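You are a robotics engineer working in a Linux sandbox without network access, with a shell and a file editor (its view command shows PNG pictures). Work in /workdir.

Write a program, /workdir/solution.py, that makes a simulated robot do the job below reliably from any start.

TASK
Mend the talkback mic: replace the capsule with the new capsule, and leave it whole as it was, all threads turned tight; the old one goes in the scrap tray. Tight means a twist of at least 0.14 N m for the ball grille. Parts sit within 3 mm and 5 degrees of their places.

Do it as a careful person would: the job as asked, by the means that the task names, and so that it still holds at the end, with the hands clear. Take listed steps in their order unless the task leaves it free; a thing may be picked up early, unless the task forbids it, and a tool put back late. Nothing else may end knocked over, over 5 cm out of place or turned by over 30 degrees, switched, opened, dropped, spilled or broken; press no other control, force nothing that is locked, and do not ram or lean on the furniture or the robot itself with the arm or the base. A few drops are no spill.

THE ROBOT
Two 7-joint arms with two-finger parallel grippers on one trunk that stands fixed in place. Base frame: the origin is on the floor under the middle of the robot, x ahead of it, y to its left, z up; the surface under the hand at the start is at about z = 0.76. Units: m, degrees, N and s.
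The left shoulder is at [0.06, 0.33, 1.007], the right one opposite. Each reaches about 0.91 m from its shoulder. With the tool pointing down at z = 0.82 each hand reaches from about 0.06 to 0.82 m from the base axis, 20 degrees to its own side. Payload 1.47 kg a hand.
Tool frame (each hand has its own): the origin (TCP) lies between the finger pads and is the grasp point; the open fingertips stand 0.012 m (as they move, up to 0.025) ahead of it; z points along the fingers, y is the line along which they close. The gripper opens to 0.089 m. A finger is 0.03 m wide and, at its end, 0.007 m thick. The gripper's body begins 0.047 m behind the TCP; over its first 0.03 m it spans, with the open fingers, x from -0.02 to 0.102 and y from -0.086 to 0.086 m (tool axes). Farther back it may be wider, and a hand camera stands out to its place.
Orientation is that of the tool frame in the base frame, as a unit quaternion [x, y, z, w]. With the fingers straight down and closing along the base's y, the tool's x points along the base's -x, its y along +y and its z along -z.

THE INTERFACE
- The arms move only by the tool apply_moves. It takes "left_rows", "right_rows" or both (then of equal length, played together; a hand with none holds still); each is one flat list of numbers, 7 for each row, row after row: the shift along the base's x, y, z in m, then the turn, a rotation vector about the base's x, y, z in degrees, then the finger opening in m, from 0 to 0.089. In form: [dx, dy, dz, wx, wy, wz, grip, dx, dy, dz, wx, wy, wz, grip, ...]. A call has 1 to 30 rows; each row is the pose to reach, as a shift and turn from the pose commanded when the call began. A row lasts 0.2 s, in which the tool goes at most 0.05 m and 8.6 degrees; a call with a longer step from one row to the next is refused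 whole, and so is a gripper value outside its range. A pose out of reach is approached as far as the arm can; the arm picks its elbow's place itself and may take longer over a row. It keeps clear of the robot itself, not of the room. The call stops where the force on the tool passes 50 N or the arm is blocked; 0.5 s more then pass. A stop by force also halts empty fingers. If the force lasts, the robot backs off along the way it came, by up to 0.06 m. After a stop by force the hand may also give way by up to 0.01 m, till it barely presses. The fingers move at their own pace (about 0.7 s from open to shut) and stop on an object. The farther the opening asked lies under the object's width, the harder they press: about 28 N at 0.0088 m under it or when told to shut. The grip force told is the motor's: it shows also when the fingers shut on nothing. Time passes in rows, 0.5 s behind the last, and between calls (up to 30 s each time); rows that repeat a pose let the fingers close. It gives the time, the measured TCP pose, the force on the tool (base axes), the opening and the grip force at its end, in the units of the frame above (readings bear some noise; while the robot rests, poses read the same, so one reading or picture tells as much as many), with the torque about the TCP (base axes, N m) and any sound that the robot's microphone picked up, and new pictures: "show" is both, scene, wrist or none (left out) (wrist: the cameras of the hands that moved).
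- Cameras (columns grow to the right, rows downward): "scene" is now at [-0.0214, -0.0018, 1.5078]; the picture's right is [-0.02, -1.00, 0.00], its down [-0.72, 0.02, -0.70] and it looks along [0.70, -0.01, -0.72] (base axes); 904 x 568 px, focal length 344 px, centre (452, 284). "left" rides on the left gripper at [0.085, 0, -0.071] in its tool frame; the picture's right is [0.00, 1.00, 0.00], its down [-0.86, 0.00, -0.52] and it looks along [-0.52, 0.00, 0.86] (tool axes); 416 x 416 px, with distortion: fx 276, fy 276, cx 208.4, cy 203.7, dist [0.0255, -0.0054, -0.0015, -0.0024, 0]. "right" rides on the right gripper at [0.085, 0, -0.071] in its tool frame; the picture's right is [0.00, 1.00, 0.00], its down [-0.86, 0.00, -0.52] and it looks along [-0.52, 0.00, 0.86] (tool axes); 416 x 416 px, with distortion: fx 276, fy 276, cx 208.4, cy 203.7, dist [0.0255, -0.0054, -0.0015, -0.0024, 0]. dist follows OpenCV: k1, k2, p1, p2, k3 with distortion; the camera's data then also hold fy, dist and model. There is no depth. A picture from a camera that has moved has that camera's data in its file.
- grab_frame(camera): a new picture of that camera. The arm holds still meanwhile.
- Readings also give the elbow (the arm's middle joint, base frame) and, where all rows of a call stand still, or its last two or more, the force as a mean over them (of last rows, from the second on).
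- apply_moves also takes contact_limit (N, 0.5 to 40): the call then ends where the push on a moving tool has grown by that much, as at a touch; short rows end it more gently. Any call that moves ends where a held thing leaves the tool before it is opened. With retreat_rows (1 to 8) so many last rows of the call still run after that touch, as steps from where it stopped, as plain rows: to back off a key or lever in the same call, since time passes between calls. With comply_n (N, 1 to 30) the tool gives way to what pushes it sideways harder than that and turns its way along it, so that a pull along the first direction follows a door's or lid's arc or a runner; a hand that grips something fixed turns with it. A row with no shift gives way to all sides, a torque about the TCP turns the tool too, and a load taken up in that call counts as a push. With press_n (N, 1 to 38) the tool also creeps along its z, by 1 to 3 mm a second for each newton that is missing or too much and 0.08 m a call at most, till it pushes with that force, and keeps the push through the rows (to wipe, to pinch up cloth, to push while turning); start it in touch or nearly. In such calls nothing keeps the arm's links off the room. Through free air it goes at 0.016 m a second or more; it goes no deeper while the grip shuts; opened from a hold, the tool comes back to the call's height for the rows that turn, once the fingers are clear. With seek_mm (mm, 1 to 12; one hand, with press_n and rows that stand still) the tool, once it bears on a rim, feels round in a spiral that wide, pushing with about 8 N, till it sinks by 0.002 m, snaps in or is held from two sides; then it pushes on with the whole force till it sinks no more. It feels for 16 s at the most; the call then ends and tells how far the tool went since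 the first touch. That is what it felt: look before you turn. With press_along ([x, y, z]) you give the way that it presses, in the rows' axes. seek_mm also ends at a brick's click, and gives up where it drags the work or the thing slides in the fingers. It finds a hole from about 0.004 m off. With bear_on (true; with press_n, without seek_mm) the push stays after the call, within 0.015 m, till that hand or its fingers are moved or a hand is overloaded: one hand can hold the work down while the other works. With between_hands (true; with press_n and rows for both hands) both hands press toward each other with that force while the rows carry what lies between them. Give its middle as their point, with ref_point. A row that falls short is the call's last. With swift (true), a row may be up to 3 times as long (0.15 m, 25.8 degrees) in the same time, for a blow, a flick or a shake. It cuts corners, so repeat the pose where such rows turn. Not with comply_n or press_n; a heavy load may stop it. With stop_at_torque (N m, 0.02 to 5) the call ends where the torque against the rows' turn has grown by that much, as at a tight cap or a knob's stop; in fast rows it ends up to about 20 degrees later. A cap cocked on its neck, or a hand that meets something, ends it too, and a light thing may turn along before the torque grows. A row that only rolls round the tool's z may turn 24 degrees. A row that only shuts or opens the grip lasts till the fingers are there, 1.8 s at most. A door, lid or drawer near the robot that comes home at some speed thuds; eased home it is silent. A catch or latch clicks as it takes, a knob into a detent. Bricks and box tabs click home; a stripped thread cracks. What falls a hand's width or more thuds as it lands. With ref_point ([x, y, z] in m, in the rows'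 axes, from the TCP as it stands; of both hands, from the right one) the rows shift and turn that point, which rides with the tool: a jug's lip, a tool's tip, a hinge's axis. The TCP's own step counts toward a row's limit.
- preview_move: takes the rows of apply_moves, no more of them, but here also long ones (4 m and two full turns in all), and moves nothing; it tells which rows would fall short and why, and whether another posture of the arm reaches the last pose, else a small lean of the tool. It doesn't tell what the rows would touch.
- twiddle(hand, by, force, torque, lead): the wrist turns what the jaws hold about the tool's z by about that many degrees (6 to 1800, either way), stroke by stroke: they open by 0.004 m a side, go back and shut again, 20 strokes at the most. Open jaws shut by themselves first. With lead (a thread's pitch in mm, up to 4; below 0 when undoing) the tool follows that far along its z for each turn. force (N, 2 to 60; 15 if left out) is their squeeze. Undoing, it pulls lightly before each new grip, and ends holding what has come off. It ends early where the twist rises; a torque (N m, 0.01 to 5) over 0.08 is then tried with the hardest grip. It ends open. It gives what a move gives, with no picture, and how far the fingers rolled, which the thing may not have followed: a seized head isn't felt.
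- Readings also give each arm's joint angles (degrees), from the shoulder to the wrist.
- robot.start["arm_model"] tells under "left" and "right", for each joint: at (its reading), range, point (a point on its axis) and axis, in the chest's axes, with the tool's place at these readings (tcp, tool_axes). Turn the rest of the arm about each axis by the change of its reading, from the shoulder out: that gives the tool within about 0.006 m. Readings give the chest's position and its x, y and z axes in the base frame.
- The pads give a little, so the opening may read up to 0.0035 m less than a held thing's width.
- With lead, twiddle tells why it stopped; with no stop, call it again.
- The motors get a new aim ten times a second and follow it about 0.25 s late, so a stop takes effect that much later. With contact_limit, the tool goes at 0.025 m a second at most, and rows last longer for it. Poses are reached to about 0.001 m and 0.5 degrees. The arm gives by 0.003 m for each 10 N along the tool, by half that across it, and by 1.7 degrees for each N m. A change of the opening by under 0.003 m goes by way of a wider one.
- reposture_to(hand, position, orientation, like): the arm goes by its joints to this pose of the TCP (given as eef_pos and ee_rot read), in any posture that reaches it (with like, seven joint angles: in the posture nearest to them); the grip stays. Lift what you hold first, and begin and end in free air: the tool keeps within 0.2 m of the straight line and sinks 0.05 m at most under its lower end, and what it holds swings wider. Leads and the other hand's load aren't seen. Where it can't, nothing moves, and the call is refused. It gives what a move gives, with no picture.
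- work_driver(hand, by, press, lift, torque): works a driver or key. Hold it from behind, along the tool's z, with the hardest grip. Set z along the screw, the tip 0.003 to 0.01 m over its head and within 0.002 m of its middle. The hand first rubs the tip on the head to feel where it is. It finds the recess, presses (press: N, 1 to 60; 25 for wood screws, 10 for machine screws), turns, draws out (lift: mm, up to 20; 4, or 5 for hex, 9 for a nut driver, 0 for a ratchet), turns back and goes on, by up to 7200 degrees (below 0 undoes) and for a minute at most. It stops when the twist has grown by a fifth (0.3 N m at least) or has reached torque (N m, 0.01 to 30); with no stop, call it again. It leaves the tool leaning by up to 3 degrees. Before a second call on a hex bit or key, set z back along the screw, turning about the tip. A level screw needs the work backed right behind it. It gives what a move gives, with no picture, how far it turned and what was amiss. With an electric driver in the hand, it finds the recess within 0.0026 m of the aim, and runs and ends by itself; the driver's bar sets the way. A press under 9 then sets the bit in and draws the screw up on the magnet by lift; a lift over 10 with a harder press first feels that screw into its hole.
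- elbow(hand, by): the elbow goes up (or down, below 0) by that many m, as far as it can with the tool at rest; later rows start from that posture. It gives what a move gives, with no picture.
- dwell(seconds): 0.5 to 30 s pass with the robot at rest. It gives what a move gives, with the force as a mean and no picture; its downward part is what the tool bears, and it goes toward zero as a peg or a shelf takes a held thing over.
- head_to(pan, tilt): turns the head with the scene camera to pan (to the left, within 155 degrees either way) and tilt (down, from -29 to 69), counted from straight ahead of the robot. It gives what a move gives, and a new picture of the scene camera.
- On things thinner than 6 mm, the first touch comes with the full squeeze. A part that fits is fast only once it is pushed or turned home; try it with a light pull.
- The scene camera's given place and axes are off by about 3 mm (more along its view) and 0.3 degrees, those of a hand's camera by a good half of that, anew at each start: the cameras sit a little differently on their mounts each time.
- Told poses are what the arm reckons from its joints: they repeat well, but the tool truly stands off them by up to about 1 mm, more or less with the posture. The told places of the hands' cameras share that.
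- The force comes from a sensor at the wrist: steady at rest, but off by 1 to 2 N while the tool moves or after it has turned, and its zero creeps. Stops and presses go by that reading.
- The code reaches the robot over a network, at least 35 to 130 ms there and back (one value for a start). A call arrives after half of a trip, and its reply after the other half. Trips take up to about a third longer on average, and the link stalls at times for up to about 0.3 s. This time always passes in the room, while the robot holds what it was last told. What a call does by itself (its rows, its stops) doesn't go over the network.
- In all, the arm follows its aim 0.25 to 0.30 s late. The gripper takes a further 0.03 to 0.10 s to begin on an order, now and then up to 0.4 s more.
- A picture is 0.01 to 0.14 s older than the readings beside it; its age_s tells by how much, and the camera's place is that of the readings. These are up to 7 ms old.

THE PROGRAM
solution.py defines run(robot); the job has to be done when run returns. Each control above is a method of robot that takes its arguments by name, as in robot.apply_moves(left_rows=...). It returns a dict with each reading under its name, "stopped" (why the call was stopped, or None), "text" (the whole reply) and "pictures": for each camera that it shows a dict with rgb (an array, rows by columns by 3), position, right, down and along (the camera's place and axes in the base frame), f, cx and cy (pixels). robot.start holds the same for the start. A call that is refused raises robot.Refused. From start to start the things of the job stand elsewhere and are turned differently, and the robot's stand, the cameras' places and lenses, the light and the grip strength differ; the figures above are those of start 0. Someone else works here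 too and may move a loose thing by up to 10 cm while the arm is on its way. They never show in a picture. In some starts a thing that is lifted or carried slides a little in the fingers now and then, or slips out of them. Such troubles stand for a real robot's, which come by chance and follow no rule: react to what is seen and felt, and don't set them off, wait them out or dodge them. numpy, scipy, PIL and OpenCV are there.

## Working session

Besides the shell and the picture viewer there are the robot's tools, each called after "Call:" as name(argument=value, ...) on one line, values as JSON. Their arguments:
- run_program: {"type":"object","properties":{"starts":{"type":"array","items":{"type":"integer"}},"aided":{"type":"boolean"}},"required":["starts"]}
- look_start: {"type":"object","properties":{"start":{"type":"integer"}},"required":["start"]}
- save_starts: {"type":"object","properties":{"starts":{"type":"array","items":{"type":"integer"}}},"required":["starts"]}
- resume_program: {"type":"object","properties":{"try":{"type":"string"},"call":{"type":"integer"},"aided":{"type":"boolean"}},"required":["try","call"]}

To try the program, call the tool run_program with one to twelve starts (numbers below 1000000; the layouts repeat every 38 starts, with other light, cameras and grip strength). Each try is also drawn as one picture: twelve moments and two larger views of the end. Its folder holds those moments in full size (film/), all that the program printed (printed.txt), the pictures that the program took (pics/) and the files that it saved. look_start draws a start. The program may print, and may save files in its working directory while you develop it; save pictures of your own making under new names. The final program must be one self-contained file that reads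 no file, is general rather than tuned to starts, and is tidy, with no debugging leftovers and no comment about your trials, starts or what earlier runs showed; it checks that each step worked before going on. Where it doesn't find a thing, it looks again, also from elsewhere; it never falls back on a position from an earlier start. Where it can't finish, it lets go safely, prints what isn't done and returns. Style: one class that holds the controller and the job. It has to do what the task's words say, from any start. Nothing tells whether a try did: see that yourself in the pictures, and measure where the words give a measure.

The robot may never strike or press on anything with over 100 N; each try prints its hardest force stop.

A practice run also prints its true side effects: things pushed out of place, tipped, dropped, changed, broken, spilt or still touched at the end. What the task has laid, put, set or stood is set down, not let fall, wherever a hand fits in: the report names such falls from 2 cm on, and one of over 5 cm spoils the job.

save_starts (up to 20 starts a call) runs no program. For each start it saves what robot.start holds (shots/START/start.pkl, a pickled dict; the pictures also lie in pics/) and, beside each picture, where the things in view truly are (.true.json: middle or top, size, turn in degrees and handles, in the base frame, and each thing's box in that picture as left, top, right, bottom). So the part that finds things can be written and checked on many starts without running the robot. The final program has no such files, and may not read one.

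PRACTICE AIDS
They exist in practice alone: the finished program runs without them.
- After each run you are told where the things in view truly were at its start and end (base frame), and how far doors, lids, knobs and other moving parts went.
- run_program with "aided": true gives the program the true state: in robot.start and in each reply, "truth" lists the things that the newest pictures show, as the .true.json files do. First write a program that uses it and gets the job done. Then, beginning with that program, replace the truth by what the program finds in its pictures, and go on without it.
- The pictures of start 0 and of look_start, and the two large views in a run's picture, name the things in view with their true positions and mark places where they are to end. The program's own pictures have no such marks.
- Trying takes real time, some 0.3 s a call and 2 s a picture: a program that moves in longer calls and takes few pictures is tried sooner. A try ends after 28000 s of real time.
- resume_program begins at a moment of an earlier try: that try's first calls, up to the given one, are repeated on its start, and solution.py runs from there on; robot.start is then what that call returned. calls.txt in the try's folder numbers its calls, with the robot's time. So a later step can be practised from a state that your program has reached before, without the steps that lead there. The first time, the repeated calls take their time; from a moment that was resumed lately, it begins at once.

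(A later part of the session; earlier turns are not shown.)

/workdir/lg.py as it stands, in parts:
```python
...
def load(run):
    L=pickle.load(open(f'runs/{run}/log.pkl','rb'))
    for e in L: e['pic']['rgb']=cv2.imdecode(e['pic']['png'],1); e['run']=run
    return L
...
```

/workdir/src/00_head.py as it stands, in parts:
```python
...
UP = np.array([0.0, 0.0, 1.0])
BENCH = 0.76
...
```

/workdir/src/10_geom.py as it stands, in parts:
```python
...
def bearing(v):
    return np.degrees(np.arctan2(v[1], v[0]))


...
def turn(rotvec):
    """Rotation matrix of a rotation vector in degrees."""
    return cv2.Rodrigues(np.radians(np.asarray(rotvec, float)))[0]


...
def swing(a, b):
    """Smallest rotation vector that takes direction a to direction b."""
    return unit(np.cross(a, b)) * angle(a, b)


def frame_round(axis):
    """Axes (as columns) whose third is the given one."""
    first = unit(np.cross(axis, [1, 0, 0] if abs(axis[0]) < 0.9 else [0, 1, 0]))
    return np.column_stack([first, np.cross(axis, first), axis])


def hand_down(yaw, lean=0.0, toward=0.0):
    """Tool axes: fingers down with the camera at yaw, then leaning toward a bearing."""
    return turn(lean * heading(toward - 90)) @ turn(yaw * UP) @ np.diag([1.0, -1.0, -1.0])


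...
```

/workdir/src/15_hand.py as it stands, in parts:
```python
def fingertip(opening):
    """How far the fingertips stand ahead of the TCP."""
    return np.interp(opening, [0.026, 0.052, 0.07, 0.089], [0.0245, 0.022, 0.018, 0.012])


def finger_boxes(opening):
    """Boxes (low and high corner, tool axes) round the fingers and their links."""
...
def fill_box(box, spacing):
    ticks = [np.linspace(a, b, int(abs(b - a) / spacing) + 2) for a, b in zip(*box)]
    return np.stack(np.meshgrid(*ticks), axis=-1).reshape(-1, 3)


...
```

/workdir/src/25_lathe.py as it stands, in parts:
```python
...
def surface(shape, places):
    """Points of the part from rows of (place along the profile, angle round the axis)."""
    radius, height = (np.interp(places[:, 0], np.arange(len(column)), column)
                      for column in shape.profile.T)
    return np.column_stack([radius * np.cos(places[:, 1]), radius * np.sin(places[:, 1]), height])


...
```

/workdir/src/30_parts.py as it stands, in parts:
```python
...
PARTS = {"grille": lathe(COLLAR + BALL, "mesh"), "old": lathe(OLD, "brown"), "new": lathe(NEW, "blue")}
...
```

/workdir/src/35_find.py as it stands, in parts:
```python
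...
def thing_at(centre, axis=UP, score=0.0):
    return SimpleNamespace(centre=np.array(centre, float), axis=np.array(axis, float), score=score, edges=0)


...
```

```bash
cd /workdir && for r in 012 013 015; do echo == $r; cut -c1-200 runs/${r}_start8/printed.txt | grep -v "capsule \[" | tail -32; done; tail -25 runs/013_start8/solution.py
```

```text
== 012
go r t 204.2 p [0.4123, -0.1599, 0.7915] F [0.22, 0.01, -0.03] T [0.02, 0.05, 0.0] w 0.0513 g 28.2 J [9, 5, 16, 145, -3, 30, 2] 
       ball grille [0.412, -0.16, 0.786] -83.0 0 [0.76, 0.812]
       talkback microphone [0.635, -0.18, 0.808] -89.0 0 [0.76, 0.856]
       ball grille [0.634, -0.179, 0.919] -14.0 0 [0.893, 0.945]
       talkback microphone [0.635, -0.18, 0.808] -89.0 0 [0.76, 0.856]
go r t 214.0 p [0.6348, -0.1798, 0.883] F [0.0, -0.3, 0.5] T [0.06, -0.06, -0.01] w 0.0508 g 27.2 J [4, 29, 13, 93, -7, 59, -75] ["stopped in row 25 (right hand): the force on the tool changed by as m
       ball grille [0.634, -0.18, 0.877] -13.0 0 [0.851, 0.903]
       talkback microphone [0.634, -0.18, 0.808] -89.0 0 [0.76, 0.856]
twiddle r t 256.5 p [0.6349, -0.1783, 0.8832] F [0.19, -0.05, 0.19] T [0.01, 0.05, 0.0] w 0.0757 g 0.1 J [25, 29, -13, 93, 7, 59, 96] ['fingers rolled: 720.0', 'strokes: 5']
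       ball grille [0.634, -0.18, 0.875] -12.0 0 [0.849, 0.901]
       talkback microphone [0.634, -0.18, 0.808] -90.0 0 [0.76, 0.856]
twiddle r t 292.3 p [0.6354, -0.1784, 0.8833] F [0.35, 0.67, 0.42] T [-0.04, 0.08, 0.0] w 0.0748 g 0.0 J [16, 28, -2, 93, 2, 59, 41] ['fingers rolled: 339.0', 'strokes: 4', 'stopped: the twist at the 
       ball grille [0.635, -0.179, 0.874] -14.0 0 [0.848, 0.9]
       talkback microphone [0.635, -0.179, 0.808] -96.0 0 [0.76, 0.856]
== 013
go r t 220.2 p [0.5728, -0.1739, 0.869] F [-0.05, 0.08, 0.04] T [0.02, -0.02, 0.0] w 0.0 g 22.9 J [6, 19, 12, 110, -5, 52, -55] 
undo -58:0.0(0) -61:0.0(0) -64:0.0(0) -67:0.0(0) -70:0.0(0) -73:0.0(0) -76:0.0(0) -79:0.0(0) -81:0.0(0) -84:0.01(0) -87:0.0(0) -90:0.0(-1)
       ball grille [0.558, -0.109, 0.786] -11.0 180 [0.76, 0.812]
       talkback microphone [0.635, -0.18, 0.808] -89.0 0 [0.76, 0.856]
tighten -87:0.0(0) -84:0.0(0) -81:0.0(0) -78:0.0(0) -76:0.0(0) -73:0.0(0) -70:0.0(0) -67:0.0(0) -64:0.0(0) -61:0.0(0) -58:0.0(0) -56:0.01(0) -53:0.0(0) -50:0.0(0) -47:0.0(0) -44:0.0(0) -41:0.0(0) -38:
       ball grille [0.558, -0.109, 0.786] -11.0 180 [0.76, 0.812]
       talkback microphone [0.635, -0.18, 0.808] -89.0 0 [0.76, 0.856]
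press r t 265.4 p [0.573, -0.1743, 0.8647] F [-0.5, -0.4, 0.4] T [0.07, -0.07, 0.01] w 0.0 g 23.1 J [9, 19, 9, 110, -3, 51, -33] 
tighten pressed -30:0.0(0) -27:0.0(0) -24:0.0(0) -21:0.0(1) -18:0.01(0) -15:0.0(0) -12:0.01(1) -9:0.0(0) -6:0.0(1) -3:0.01(0) 0:0.0(0) 2:0.01(0)
       ball grille [0.558, -0.109, 0.786] -11.0 180 [0.76, 0.812]
       talkback microphone [0.635, -0.18, 0.808] -89.0 0 [0.76, 0.856]
press r t 283.1 p [0.5722, -0.1736, 0.8607] F [0.1, 0.4, 0.6] T [-0.05, 0.02, 0.01] w 0.0 g 22.8 J [13, 19, 4, 110, -2, 50, 2] 
tighten pressed 5:0.01(0) 8:0.01(1) 11:0.01(0) 14:0.0(0) 17:0.0(0) 19:0.01(0) 22:0.01(0) 25:0.0(0) 28:0.0(0) 31:0.0(1) 34:0.01(0) 36:0.01(0)
       ball grille [0.558, -0.109, 0.786] -11.0 180 [0.76, 0.812]
       talkback microphone [0.635, -0.18, 0.808] -89.0 0 [0.76, 0.856]
== 015
start [('ball grille', [0.485, -0.151, 0.786], -82.0, 0, [0.76, 0.812])]
a [('ball grille', [0.485, -0.151, 0.786], -82.0, 0, [0.76, 0.812])]
a [('ball grille', [0.485, -0.151, 0.786], -82.0, 0, [0.76, 0.812])]
go r t 132.8 p [0.5059, -0.1987, 0.8164] F [-1.0, -3.8, -0.2] T [0.31, -0.07, -0.34] w 0.0856 g 0.1 J [-24, 36, 20, 108, 41, 75, -142] 
go r t 135.7 p [0.4881, -0.157, 0.7896] F [0.0, -0.4, 0.2] T [0.01, -0.01, -0.02] w 0.0853 g 0.1 J [-21, 38, 22, 113, 44, 68, -143] 
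go r t 137.1 p [0.4881, -0.1567, 0.7897] F [-0.11, -0.08, 0.23] T [-0.01, -0.01, -0.02] w 0.0505 g 27.8 J [-21, 37, 22, 113, 44, 68, -143] 
go r t 141.1 p [0.4844, -0.1477, 0.8331] F [1.2, 4.3, -1.6] T [-0.68, 0.13, -0.13] w 0.0505 g 27.8 J [20, 14, 13, 125, -36, 52, -55] 
go r t 144.8 p [0.4844, -0.1477, 0.7942] F [0.0, 0.1, 0.4] T [0.0, 0.02, 0.0] w 0.0505 g 27.9 J [21, 19, 12, 125, -40, 48, -50] ["stopped in row 15 (right hand): the force on the tool changed by as mu
down [('ball grille', [0.484, -0.151, 0.786], -139.0, 85, [0.751, 0.82])]
go r t 146.2 p [0.4844, -0.1477, 0.7943] F [0.02, 0.09, 0.04] T [-0.01, 0.03, -0.01] w 0.0847 g 0.1 J [21, 19, 12, 125, -40, 48, -50] 
open [('ball grille', [0.468, -0.112, 0.787], 128.0, 175, [0.758, 0.816])]
go r t 147.5 p [0.4736, -0.1235, 0.8489] F [-0.3, 0.3, -0.1] T [-0.06, -0.03, 0.0] w 0.0847 g 0.0 J [22, 13, 15, 123, -34, 56, -54] 
away [('ball grille', [0.467, -0.11, 0.786], 128.0, 180, [0.76, 0.812])]
later [('ball grille', [0.467, -0.11, 0.786], 128.0, 180, [0.76, 0.812])]
go r t 156.4 p [0.4842, -0.1508, 0.8662] F [-0.7, -0.1, 0.8] T [0.03, -0.07, -0.02] w 0.0847 g 0.1 J [15, 6, 8, 128, -1, 46, 1] 
        r=s.r.grab_frame(camera=c)
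        p=r['pictures'][c]; s.tr=r
        if name: pickle.dump({'pic':p,'truth':r.get('truth'),'state':{k:v for k,v in s.last.items() if k not in('pictures',)}},open(name+'.pkl','wb'))
        for t in r.get('truth',[]):
            if t['name'] in('ball grille','talkback microphone','capsule','new capsule'): print('      ',t['name'],t['centre'],t['yaw'],t['tilt'],t['foot_top_z'])
        return p
    def truth(s,name,r=None):
        for t in (r or s.r.start)['truth']:
            if t['name']==name and 'centre' in t: return t
def run(robot):
    c=Ctl(robot); R='right'
    c.go(R,g=0.,hold=3)
    def step(a,n,tag,**kw):
        out=[]
        for i in range(n):
            c.go(R,R=Rot.from_euler('z',-a,degrees=True)*c.rot[R],hold=3,tag='',**kw)
            l=c.last
            out.append((round(l['right_joint angles'][6]),l['right_torque'][2],round(l['right_wrist_force'][2]),[x for x in l['text'].split('\n') if 'heard' in x] or ''))
        print(tag,' '.join('%s:%s(%s)%s'%o for o in out)); c.pic(R)
    step(-3,12,'undo')
    step(3,20,'tighten')
    c.rel(R,[0,0,-0.004],tag='press')
    step(3,12,'tighten pressed')
    c.rel(R,[0,0,-0.004],tag='press')
    step(3,12,'tighten pressed')
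```

```bash
cd /workdir && grep -l "tighten" runs/*/printed.txt; cut -c1-400 runs/014_start3/printed.txt | grep -v "capsule \[" | tail -32;  tail -22 runs/014_start3/solution.py
```

```text
runs/013_start8/printed.txt
runs/014_start3/printed.txt
go r t 9.6 p [0.5853, -0.0806, 0.8803] F [5.26, 0.71, 1.36] T [-0.3, 0.78, 0.01] w 0.0521 g 27.7 J [68, 39, -55, 95, 34, 65, -51] 
undo -54:-0.24(2) -56:-0.25(1) -59:-0.22(2) -62:-0.04(1) -64:-0.2(1) -67:-0.15(1) -70:-0.13(1) -72:-0.11(1) -76:-0.09(1) -79:-0.06(1) -81:-0.05(1) -84:-0.05(1) -87:-0.05(1) -89:-0.05(1)
[('ball grille', [0.585, -0.078, 0.874], -48.0), ('talkback microphone', [0.585, -0.078, 0.808], -86.0)]
tighten -87:0.0(1) -84:0.0(1) -81:0.02(1) -79:0.02(1) -76:0.04(1) -74:0.07(1) -71:0.09(1) -68:-0.05(1) -65:0.08(1) -62:0.11(1) -60:0.16(1) -57:0.17(1) -55:0.17(1) -52:0.16(2) -49:0.12(1) -46:0.08(1) -44:0.13(1) -41:0.2(2) -38:0.26(1) -35:0.19(1) -32:0.27(1) -30:0.29(1)
[('ball grille', [0.583, -0.081, 0.874], -103.0), ('talkback microphone', [0.583, -0.081, 0.808], -103.0)]
press r t 59.7 p [0.5851, -0.0798, 0.8802] F [2.2, 1.6, 8.2] T [-0.4, 0.92, 0.28] w 0.0505 g 24.1 J [70, 41, -58, 95, 37, 66, -30] 
tighten pressed -27:0.48(8) -25:0.43(8) -22:0.5(8) -19:0.38(7) -16:0.42(7) -14:0.39(5) -11:0.38(6) -8:0.4(6) -5:0.46(6) -2:0.35(5) 0:0.3(4) 4:0.2(4)
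[('ball grille', [0.582, -0.08, 0.874], -119.0), ('talkback microphone', [0.582, -0.08, 0.808], -119.0)]
press r t 77.1 p [0.5855, -0.0808, 0.8765] F [3.7, 1.4, 10.7] T [-0.39, 0.96, 0.07] w 0.0521 g 28.0 J [74, 46, -64, 94, 44, 68, 4] 
tighten pressed 6:0.1(9) 9:0.01(8) 11:0.3(7) 14:0.5(7) 17:0.48(7) 20:0.42(7) 23:0.39(6) 26:0.38(7) 28:0.38(6) 31:0.36(5) 34:0.39(5) 37:0.44(5)
[('ball grille', [0.582, -0.077, 0.874], -138.0), ('talkback microphone', [0.582, -0.077, 0.808], -138.0)]
press r t 94.5 p [0.5851, -0.0804, 0.8728] F [0.9, 0.9, 14.2] T [-0.29, 0.93, 0.29] w 0.0515 g 26.4 J [76, 49, -68, 94, 48, 70, 37] 
tighten pressed 40:0.35(12) 42:0.34(10) 45:0.33(9) 48:0.23(9) 51:0.2(7) 54:0.06(7) 56:0.13(5) 59:0.24(6) 62:0.29(6) 64:0.38(5) 67:0.4(5) 70:0.4(4)
[('ball grille', [0.583, -0.073, 0.874], -150.0), ('talkback microphone', [0.583, -0.073, 0.808], -150.0)]
undo 68:-0.23(4) 66:-0.26(5) 63:-0.26(5) 60:-0.21(3) 57:-0.19(4) 54:-0.17(4) 52:-0.15(4) 49:-0.11(4) 46:-0.11(4) 43:-0.08(3) 40:-0.07(3) 37:-0.08(4) 34:-0.07(4) 32:-0.06(4) 29:-0.06(4) 26:-0.06(4) 24:-0.1(4) 21:-0.07(4) 18:-0.08(3) 15:-0.06(4) 12:-0.08(5) 9:-0.08(5) 6:-0.11(4) 4:-0.09(5)
[('ball grille', [0.578, -0.074, 0.875], -79.0), ('talkback microphone', [0.578, -0.073, 0.808], -144.0)]
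    c.go('left',[0.35,0.3,1.1],tag='')
    c.go(R,[m[0]-0.05,m[1],1.0],orient(-180-80),tag='')
    c.go(R,[m[0],m[1],0.94],orient(az,0,30),tag='')
    c.go(R,[m[0],m[1],0.880],step=0.02,tag='')
    c.go(R,g=0.,hold=3)
    def step(a,n,tag,**kw):
        out=[]
        for i in range(n):
            c.go(R,R=Rot.from_euler('z',-a,degrees=True)*c.rot[R],hold=3,tag='',**kw)
            l=c.last
            out.append((round(l['right_joint angles'][6]),l['right_torque'][2],round(l['right_wrist_force'][2]),[x for x in l['text'].split('\n') if 'heard' in x] or ''))
        print(tag,' '.join('%s:%s(%s)%s'%o for o in out))
        print([(t['name'],t['centre'],t['yaw']) for t in robot.grab_frame(camera=R)['truth'] if t['name'] in ('ball grille','talkback microphone')])
    step(-3,14,'undo')
    step(3,22,'tighten')
    c.rel(R,[0,0,-0.004],tag='press')
    step(3,12,'tighten pressed')
    c.rel(R,[0,0,-0.004],tag='press')
    step(3,12,'tighten pressed')
    c.rel(R,[0,0,-0.006],tag='press')
    step(3,12,'tighten pressed')
    step(-3,24,'undo')
```

```bash
cd /workdir && cp -r src src_v1 && cat > src/40_grips.py <<'EOF'

# ---------------------------------------------------------------- grips

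GRIP_WIDTH = {"grille": 0.052, "old": 0.026, "new": 0.026}


def grip_turns(thing):
    """Tool axes with level jaws that suit a part as it stands or lies."""
    yaws = range(0, 360, 15) if abs(thing.axis[2]) > 0.7 else bearing(thing.axis) + np.arange(0, 360, 90)
    return [hand_down(yaw, lean, yaw) for yaw in yaws for lean in (-26, -14, 0, 12, 24, 36, 48)]


def grip_pose(name, thing, r):
    """Tool pose with the axes r that grips a part, leaving a capsule's foot free where r allows."""
    if name == "grille":
        return thing.centre - 0.005 * r[:, 2], r
    _, sideways, along = thing.axis @ r
    tips = thing.centre + 0.011 * r[:, 2]
    if along < 0.1 and abs(sideways) < 0.5:
        across = r[:, 2] - along * thing.axis
        tips = thing.centre + (0.015 * np.linalg.norm(across) - 0.0035) * thing.axis + 0.0105 * across
    p = tips - fingertip(0) * r[:, 2]
    corners = p + np.vstack([fill_box(box, 1) for box in finger_boxes(GRIP_WIDTH[name])]) @ r.T
    return p + max(0, BENCH + 0.0025 - corners[:, 2].min()) * UP, r


def in_tool(pose, thing):
    return thing_at((thing.centre - pose[0]) @ pose[1], thing.axis @ pose[1])


def in_room(pose, thing):
    return thing_at(pose[0] + pose[1] @ thing.centre, pose[1] @ thing.axis)


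def holding_pose(held, aim, r):
    """Tool pose with axes near r that brings the held part to the aim's centre and axis."""
    r = turn(swing(r @ held.axis, aim.axis)) @ r
    return aim.centre - r @ held.centre, r


def part_points(name, thing):
    places = np.array([(i, a) for i in range(len(PARTS[name].profile)) for a in np.arange(12) * np.pi / 6])
    return thing.centre + surface(PARTS[name], places) @ frame_round(thing.axis).T

EOF
python - <<'EOF'
import json,glob,numpy as np
rows=[]
for s in range(38):
    T={}
    for f in glob.glob(f'/workdir/shots/{s}/pics/*.true.json')+glob.glob(f'/workdir/shots/{s}/*.true.json'):
        j=json.load(open(f)); j=j if isinstance(j,list) else j.get('things',j)
        for t in j:
            if isinstance(t,dict) and 'centre' in t: T[t['name']]=t['centre']
    if s==0: print(T.keys())
    m=np.array(T['talkback microphone']); n=np.array(T.get('new capsule',[np.nan]*3))
    R=np.array([0.06,-0.33]);L=np.array([0.06,0.33]); tr=m[:2]+[-0.01,0.225]
    rows.append((s,m[0],m[1],np.linalg.norm(m[:2]-R),np.linalg.norm(tr-R),n[0],n[1],np.linalg.norm(n[:2]-R),np.linalg.norm(n[:2]-L)))
for r in rows: print('%2d mic %.3f %.3f r %.2f tray %.2f | new %.3f %.3f R %.2f L %.2f'%r)
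EOF
```

```text
dict_keys(['new capsule', 'ball grille', 'scrap tray', 'capsule holder', 'pliers', 'talkback microphone', 'tool drawer', 'open pedal shell'])Traceback (most recent call last):
  File "<stdin>", line 10, in <module>
KeyError: 'talkback microphone'
```

```bash
cd /workdir && python - <<'EOF'
import json,glob,numpy as np
rows=[]
for s in range(38):
    T={}
    for f in glob.glob(f'/workdir/shots/{s}/pics/*.true.json')+glob.glob(f'/workdir/shots/{s}/*.true.json'):
        j=json.load(open(f)); j=j if isinstance(j,list) else j.get('things',j)
        for t in j:
            if isinstance(t,dict) and 'centre' in t: T[t['name']]=t['centre']
    m=np.array(T.get('talkback microphone',T.get('ball grille',[np.nan]*3))); n=np.array(T.get('new capsule',[np.nan]*3))
    R=np.array([0.06,-0.33]);L=np.array([0.06,0.33]); tr=m[:2]+[-0.01,0.225]
    rows.append((s,m[0],m[1],np.linalg.norm(m[:2]-R),np.linalg.norm(tr-R),n[0],n[1],np.linalg.norm(n[:2]-R),np.linalg.norm(n[:2]-L)))
for r in rows: print('%2d mic %.3f %.3f r %.2f tray %.2f | new %.3f %.3f R %.2f L %.2f'%r)
EOF
```

```text
 0 mic 0.635 -0.130 r 0.61 tray 0.71 | new 0.743 -0.110 R 0.72 L 0.81
 1 mic 0.585 -0.030 r 0.60 tray 0.74 | new 0.602 0.083 R 0.68 L 0.60
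 2 mic 0.685 -0.180 r 0.64 tray 0.72 | new 0.770 -0.010 R 0.78 L 0.79
 3 mic 0.585 -0.080 r 0.58 tray 0.70 | new 0.696 -0.123 R 0.67 L 0.78
 4 mic 0.635 -0.080 r 0.63 tray 0.74 | new 0.690 0.026 R 0.72 L 0.70
 5 mic 0.635 -0.130 r 0.61 tray 0.71 | new 0.761 -0.113 R 0.73 L 0.83
 6 mic 0.585 -0.030 r 0.60 tray 0.74 | new 0.698 0.065 R 0.75 L 0.69
 7 mic 0.635 -0.130 r 0.61 tray 0.71 | new 0.551 -0.058 R 0.56 L 0.63
 8 mic 0.635 -0.180 r 0.59 tray 0.68 | new 0.571 -0.319 R 0.51 L 0.83
 9 mic 0.685 -0.080 r 0.67 tray 0.78 | new 0.788 0.086 R 0.84 L 0.77
10 mic 0.585 -0.230 r 0.53 tray 0.61 | new 0.578 -0.115 R 0.56 L 0.68
11 mic 0.685 -0.230 r 0.63 tray 0.70 | new 0.783 -0.112 R 0.76 L 0.85
12 mic 0.685 -0.130 r 0.66 tray 0.75 | new 0.732 -0.033 R 0.73 L 0.76
13 mic 0.635 -0.080 r 0.63 tray 0.74 | new 0.608 -0.194 R 0.56 L 0.76
14 mic 0.685 -0.130 r 0.66 tray 0.75 | new 0.616 -0.004 R 0.64 L 0.65
15 mic 0.685 -0.030 r 0.69 tray 0.81 | new 0.677 0.065 R 0.73 L 0.67
16 mic 0.585 -0.030 r 0.60 tray 0.74 | new 0.692 0.115 R 0.77 L 0.67
17 mic 0.635 -0.080 r 0.63 tray 0.74 | new 0.579 -0.178 R 0.54 L 0.73
18 mic 0.635 -0.030 r 0.65 tray 0.77 | new 0.676 0.072 R 0.74 L 0.67
19 mic 0.635 -0.130 r 0.61 tray 0.71 | new 0.698 -0.037 R 0.70 L 0.74
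20 mic 0.585 -0.130 r 0.56 tray 0.67 | new 0.684 -0.137 R 0.65 L 0.78
21 mic 0.685 -0.030 r 0.69 tray 0.81 | new 0.649 -0.150 R 0.62 L 0.76
22 mic 0.585 -0.180 r 0.55 tray 0.64 | new 0.504 -0.051 R 0.52 L 0.59
23 mic 0.635 -0.180 r 0.59 tray 0.68 | new 0.669 -0.278 R 0.61 L 0.86
24 mic 0.635 -0.180 r 0.59 tray 0.68 | new 0.567 -0.056 R 0.58 L 0.64
25 mic 0.635 -0.180 r 0.59 tray 0.68 | new 0.553 -0.130 R 0.53 L 0.67
26 mic 0.685 -0.130 r 0.66 tray 0.75 | new 0.783 0.028 R 0.81 L 0.78
27 mic 0.685 -0.130 r 0.66 tray 0.75 | new 0.858 -0.095 R 0.83 L 0.90
28 mic 0.635 -0.180 r 0.59 tray 0.68 | new 0.691 -0.069 R 0.68 L 0.75
29 mic 0.685 -0.130 r 0.66 tray 0.75 | new 0.602 -0.196 R 0.56 L 0.76
30 mic 0.685 -0.180 r 0.64 tray 0.72 | new 0.609 -0.079 R 0.60 L 0.68
31 mic 0.635 -0.030 r 0.65 tray 0.77 | new 0.760 0.001 R 0.77 L 0.77
32 mic 0.635 -0.130 r 0.61 tray 0.71 | new 0.717 0.013 R 0.74 L 0.73
33 mic 0.585 -0.080 r 0.58 tray 0.70 | new 0.657 0.021 R 0.69 L 0.67
34 mic 0.685 -0.130 r 0.66 tray 0.75 | new 0.756 0.017 R 0.78 L 0.76
35 mic 0.735 -0.180 r 0.69 tray 0.76 | new 0.768 -0.261 R 0.71 L 0.92
36 mic 0.585 -0.230 r 0.53 tray 0.61 | new 0.500 -0.105 R 0.49 L 0.62
37 mic 0.735 -0.180 r 0.69 tray 0.76 | new 0.668 -0.077 R 0.66 L 0.73
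```

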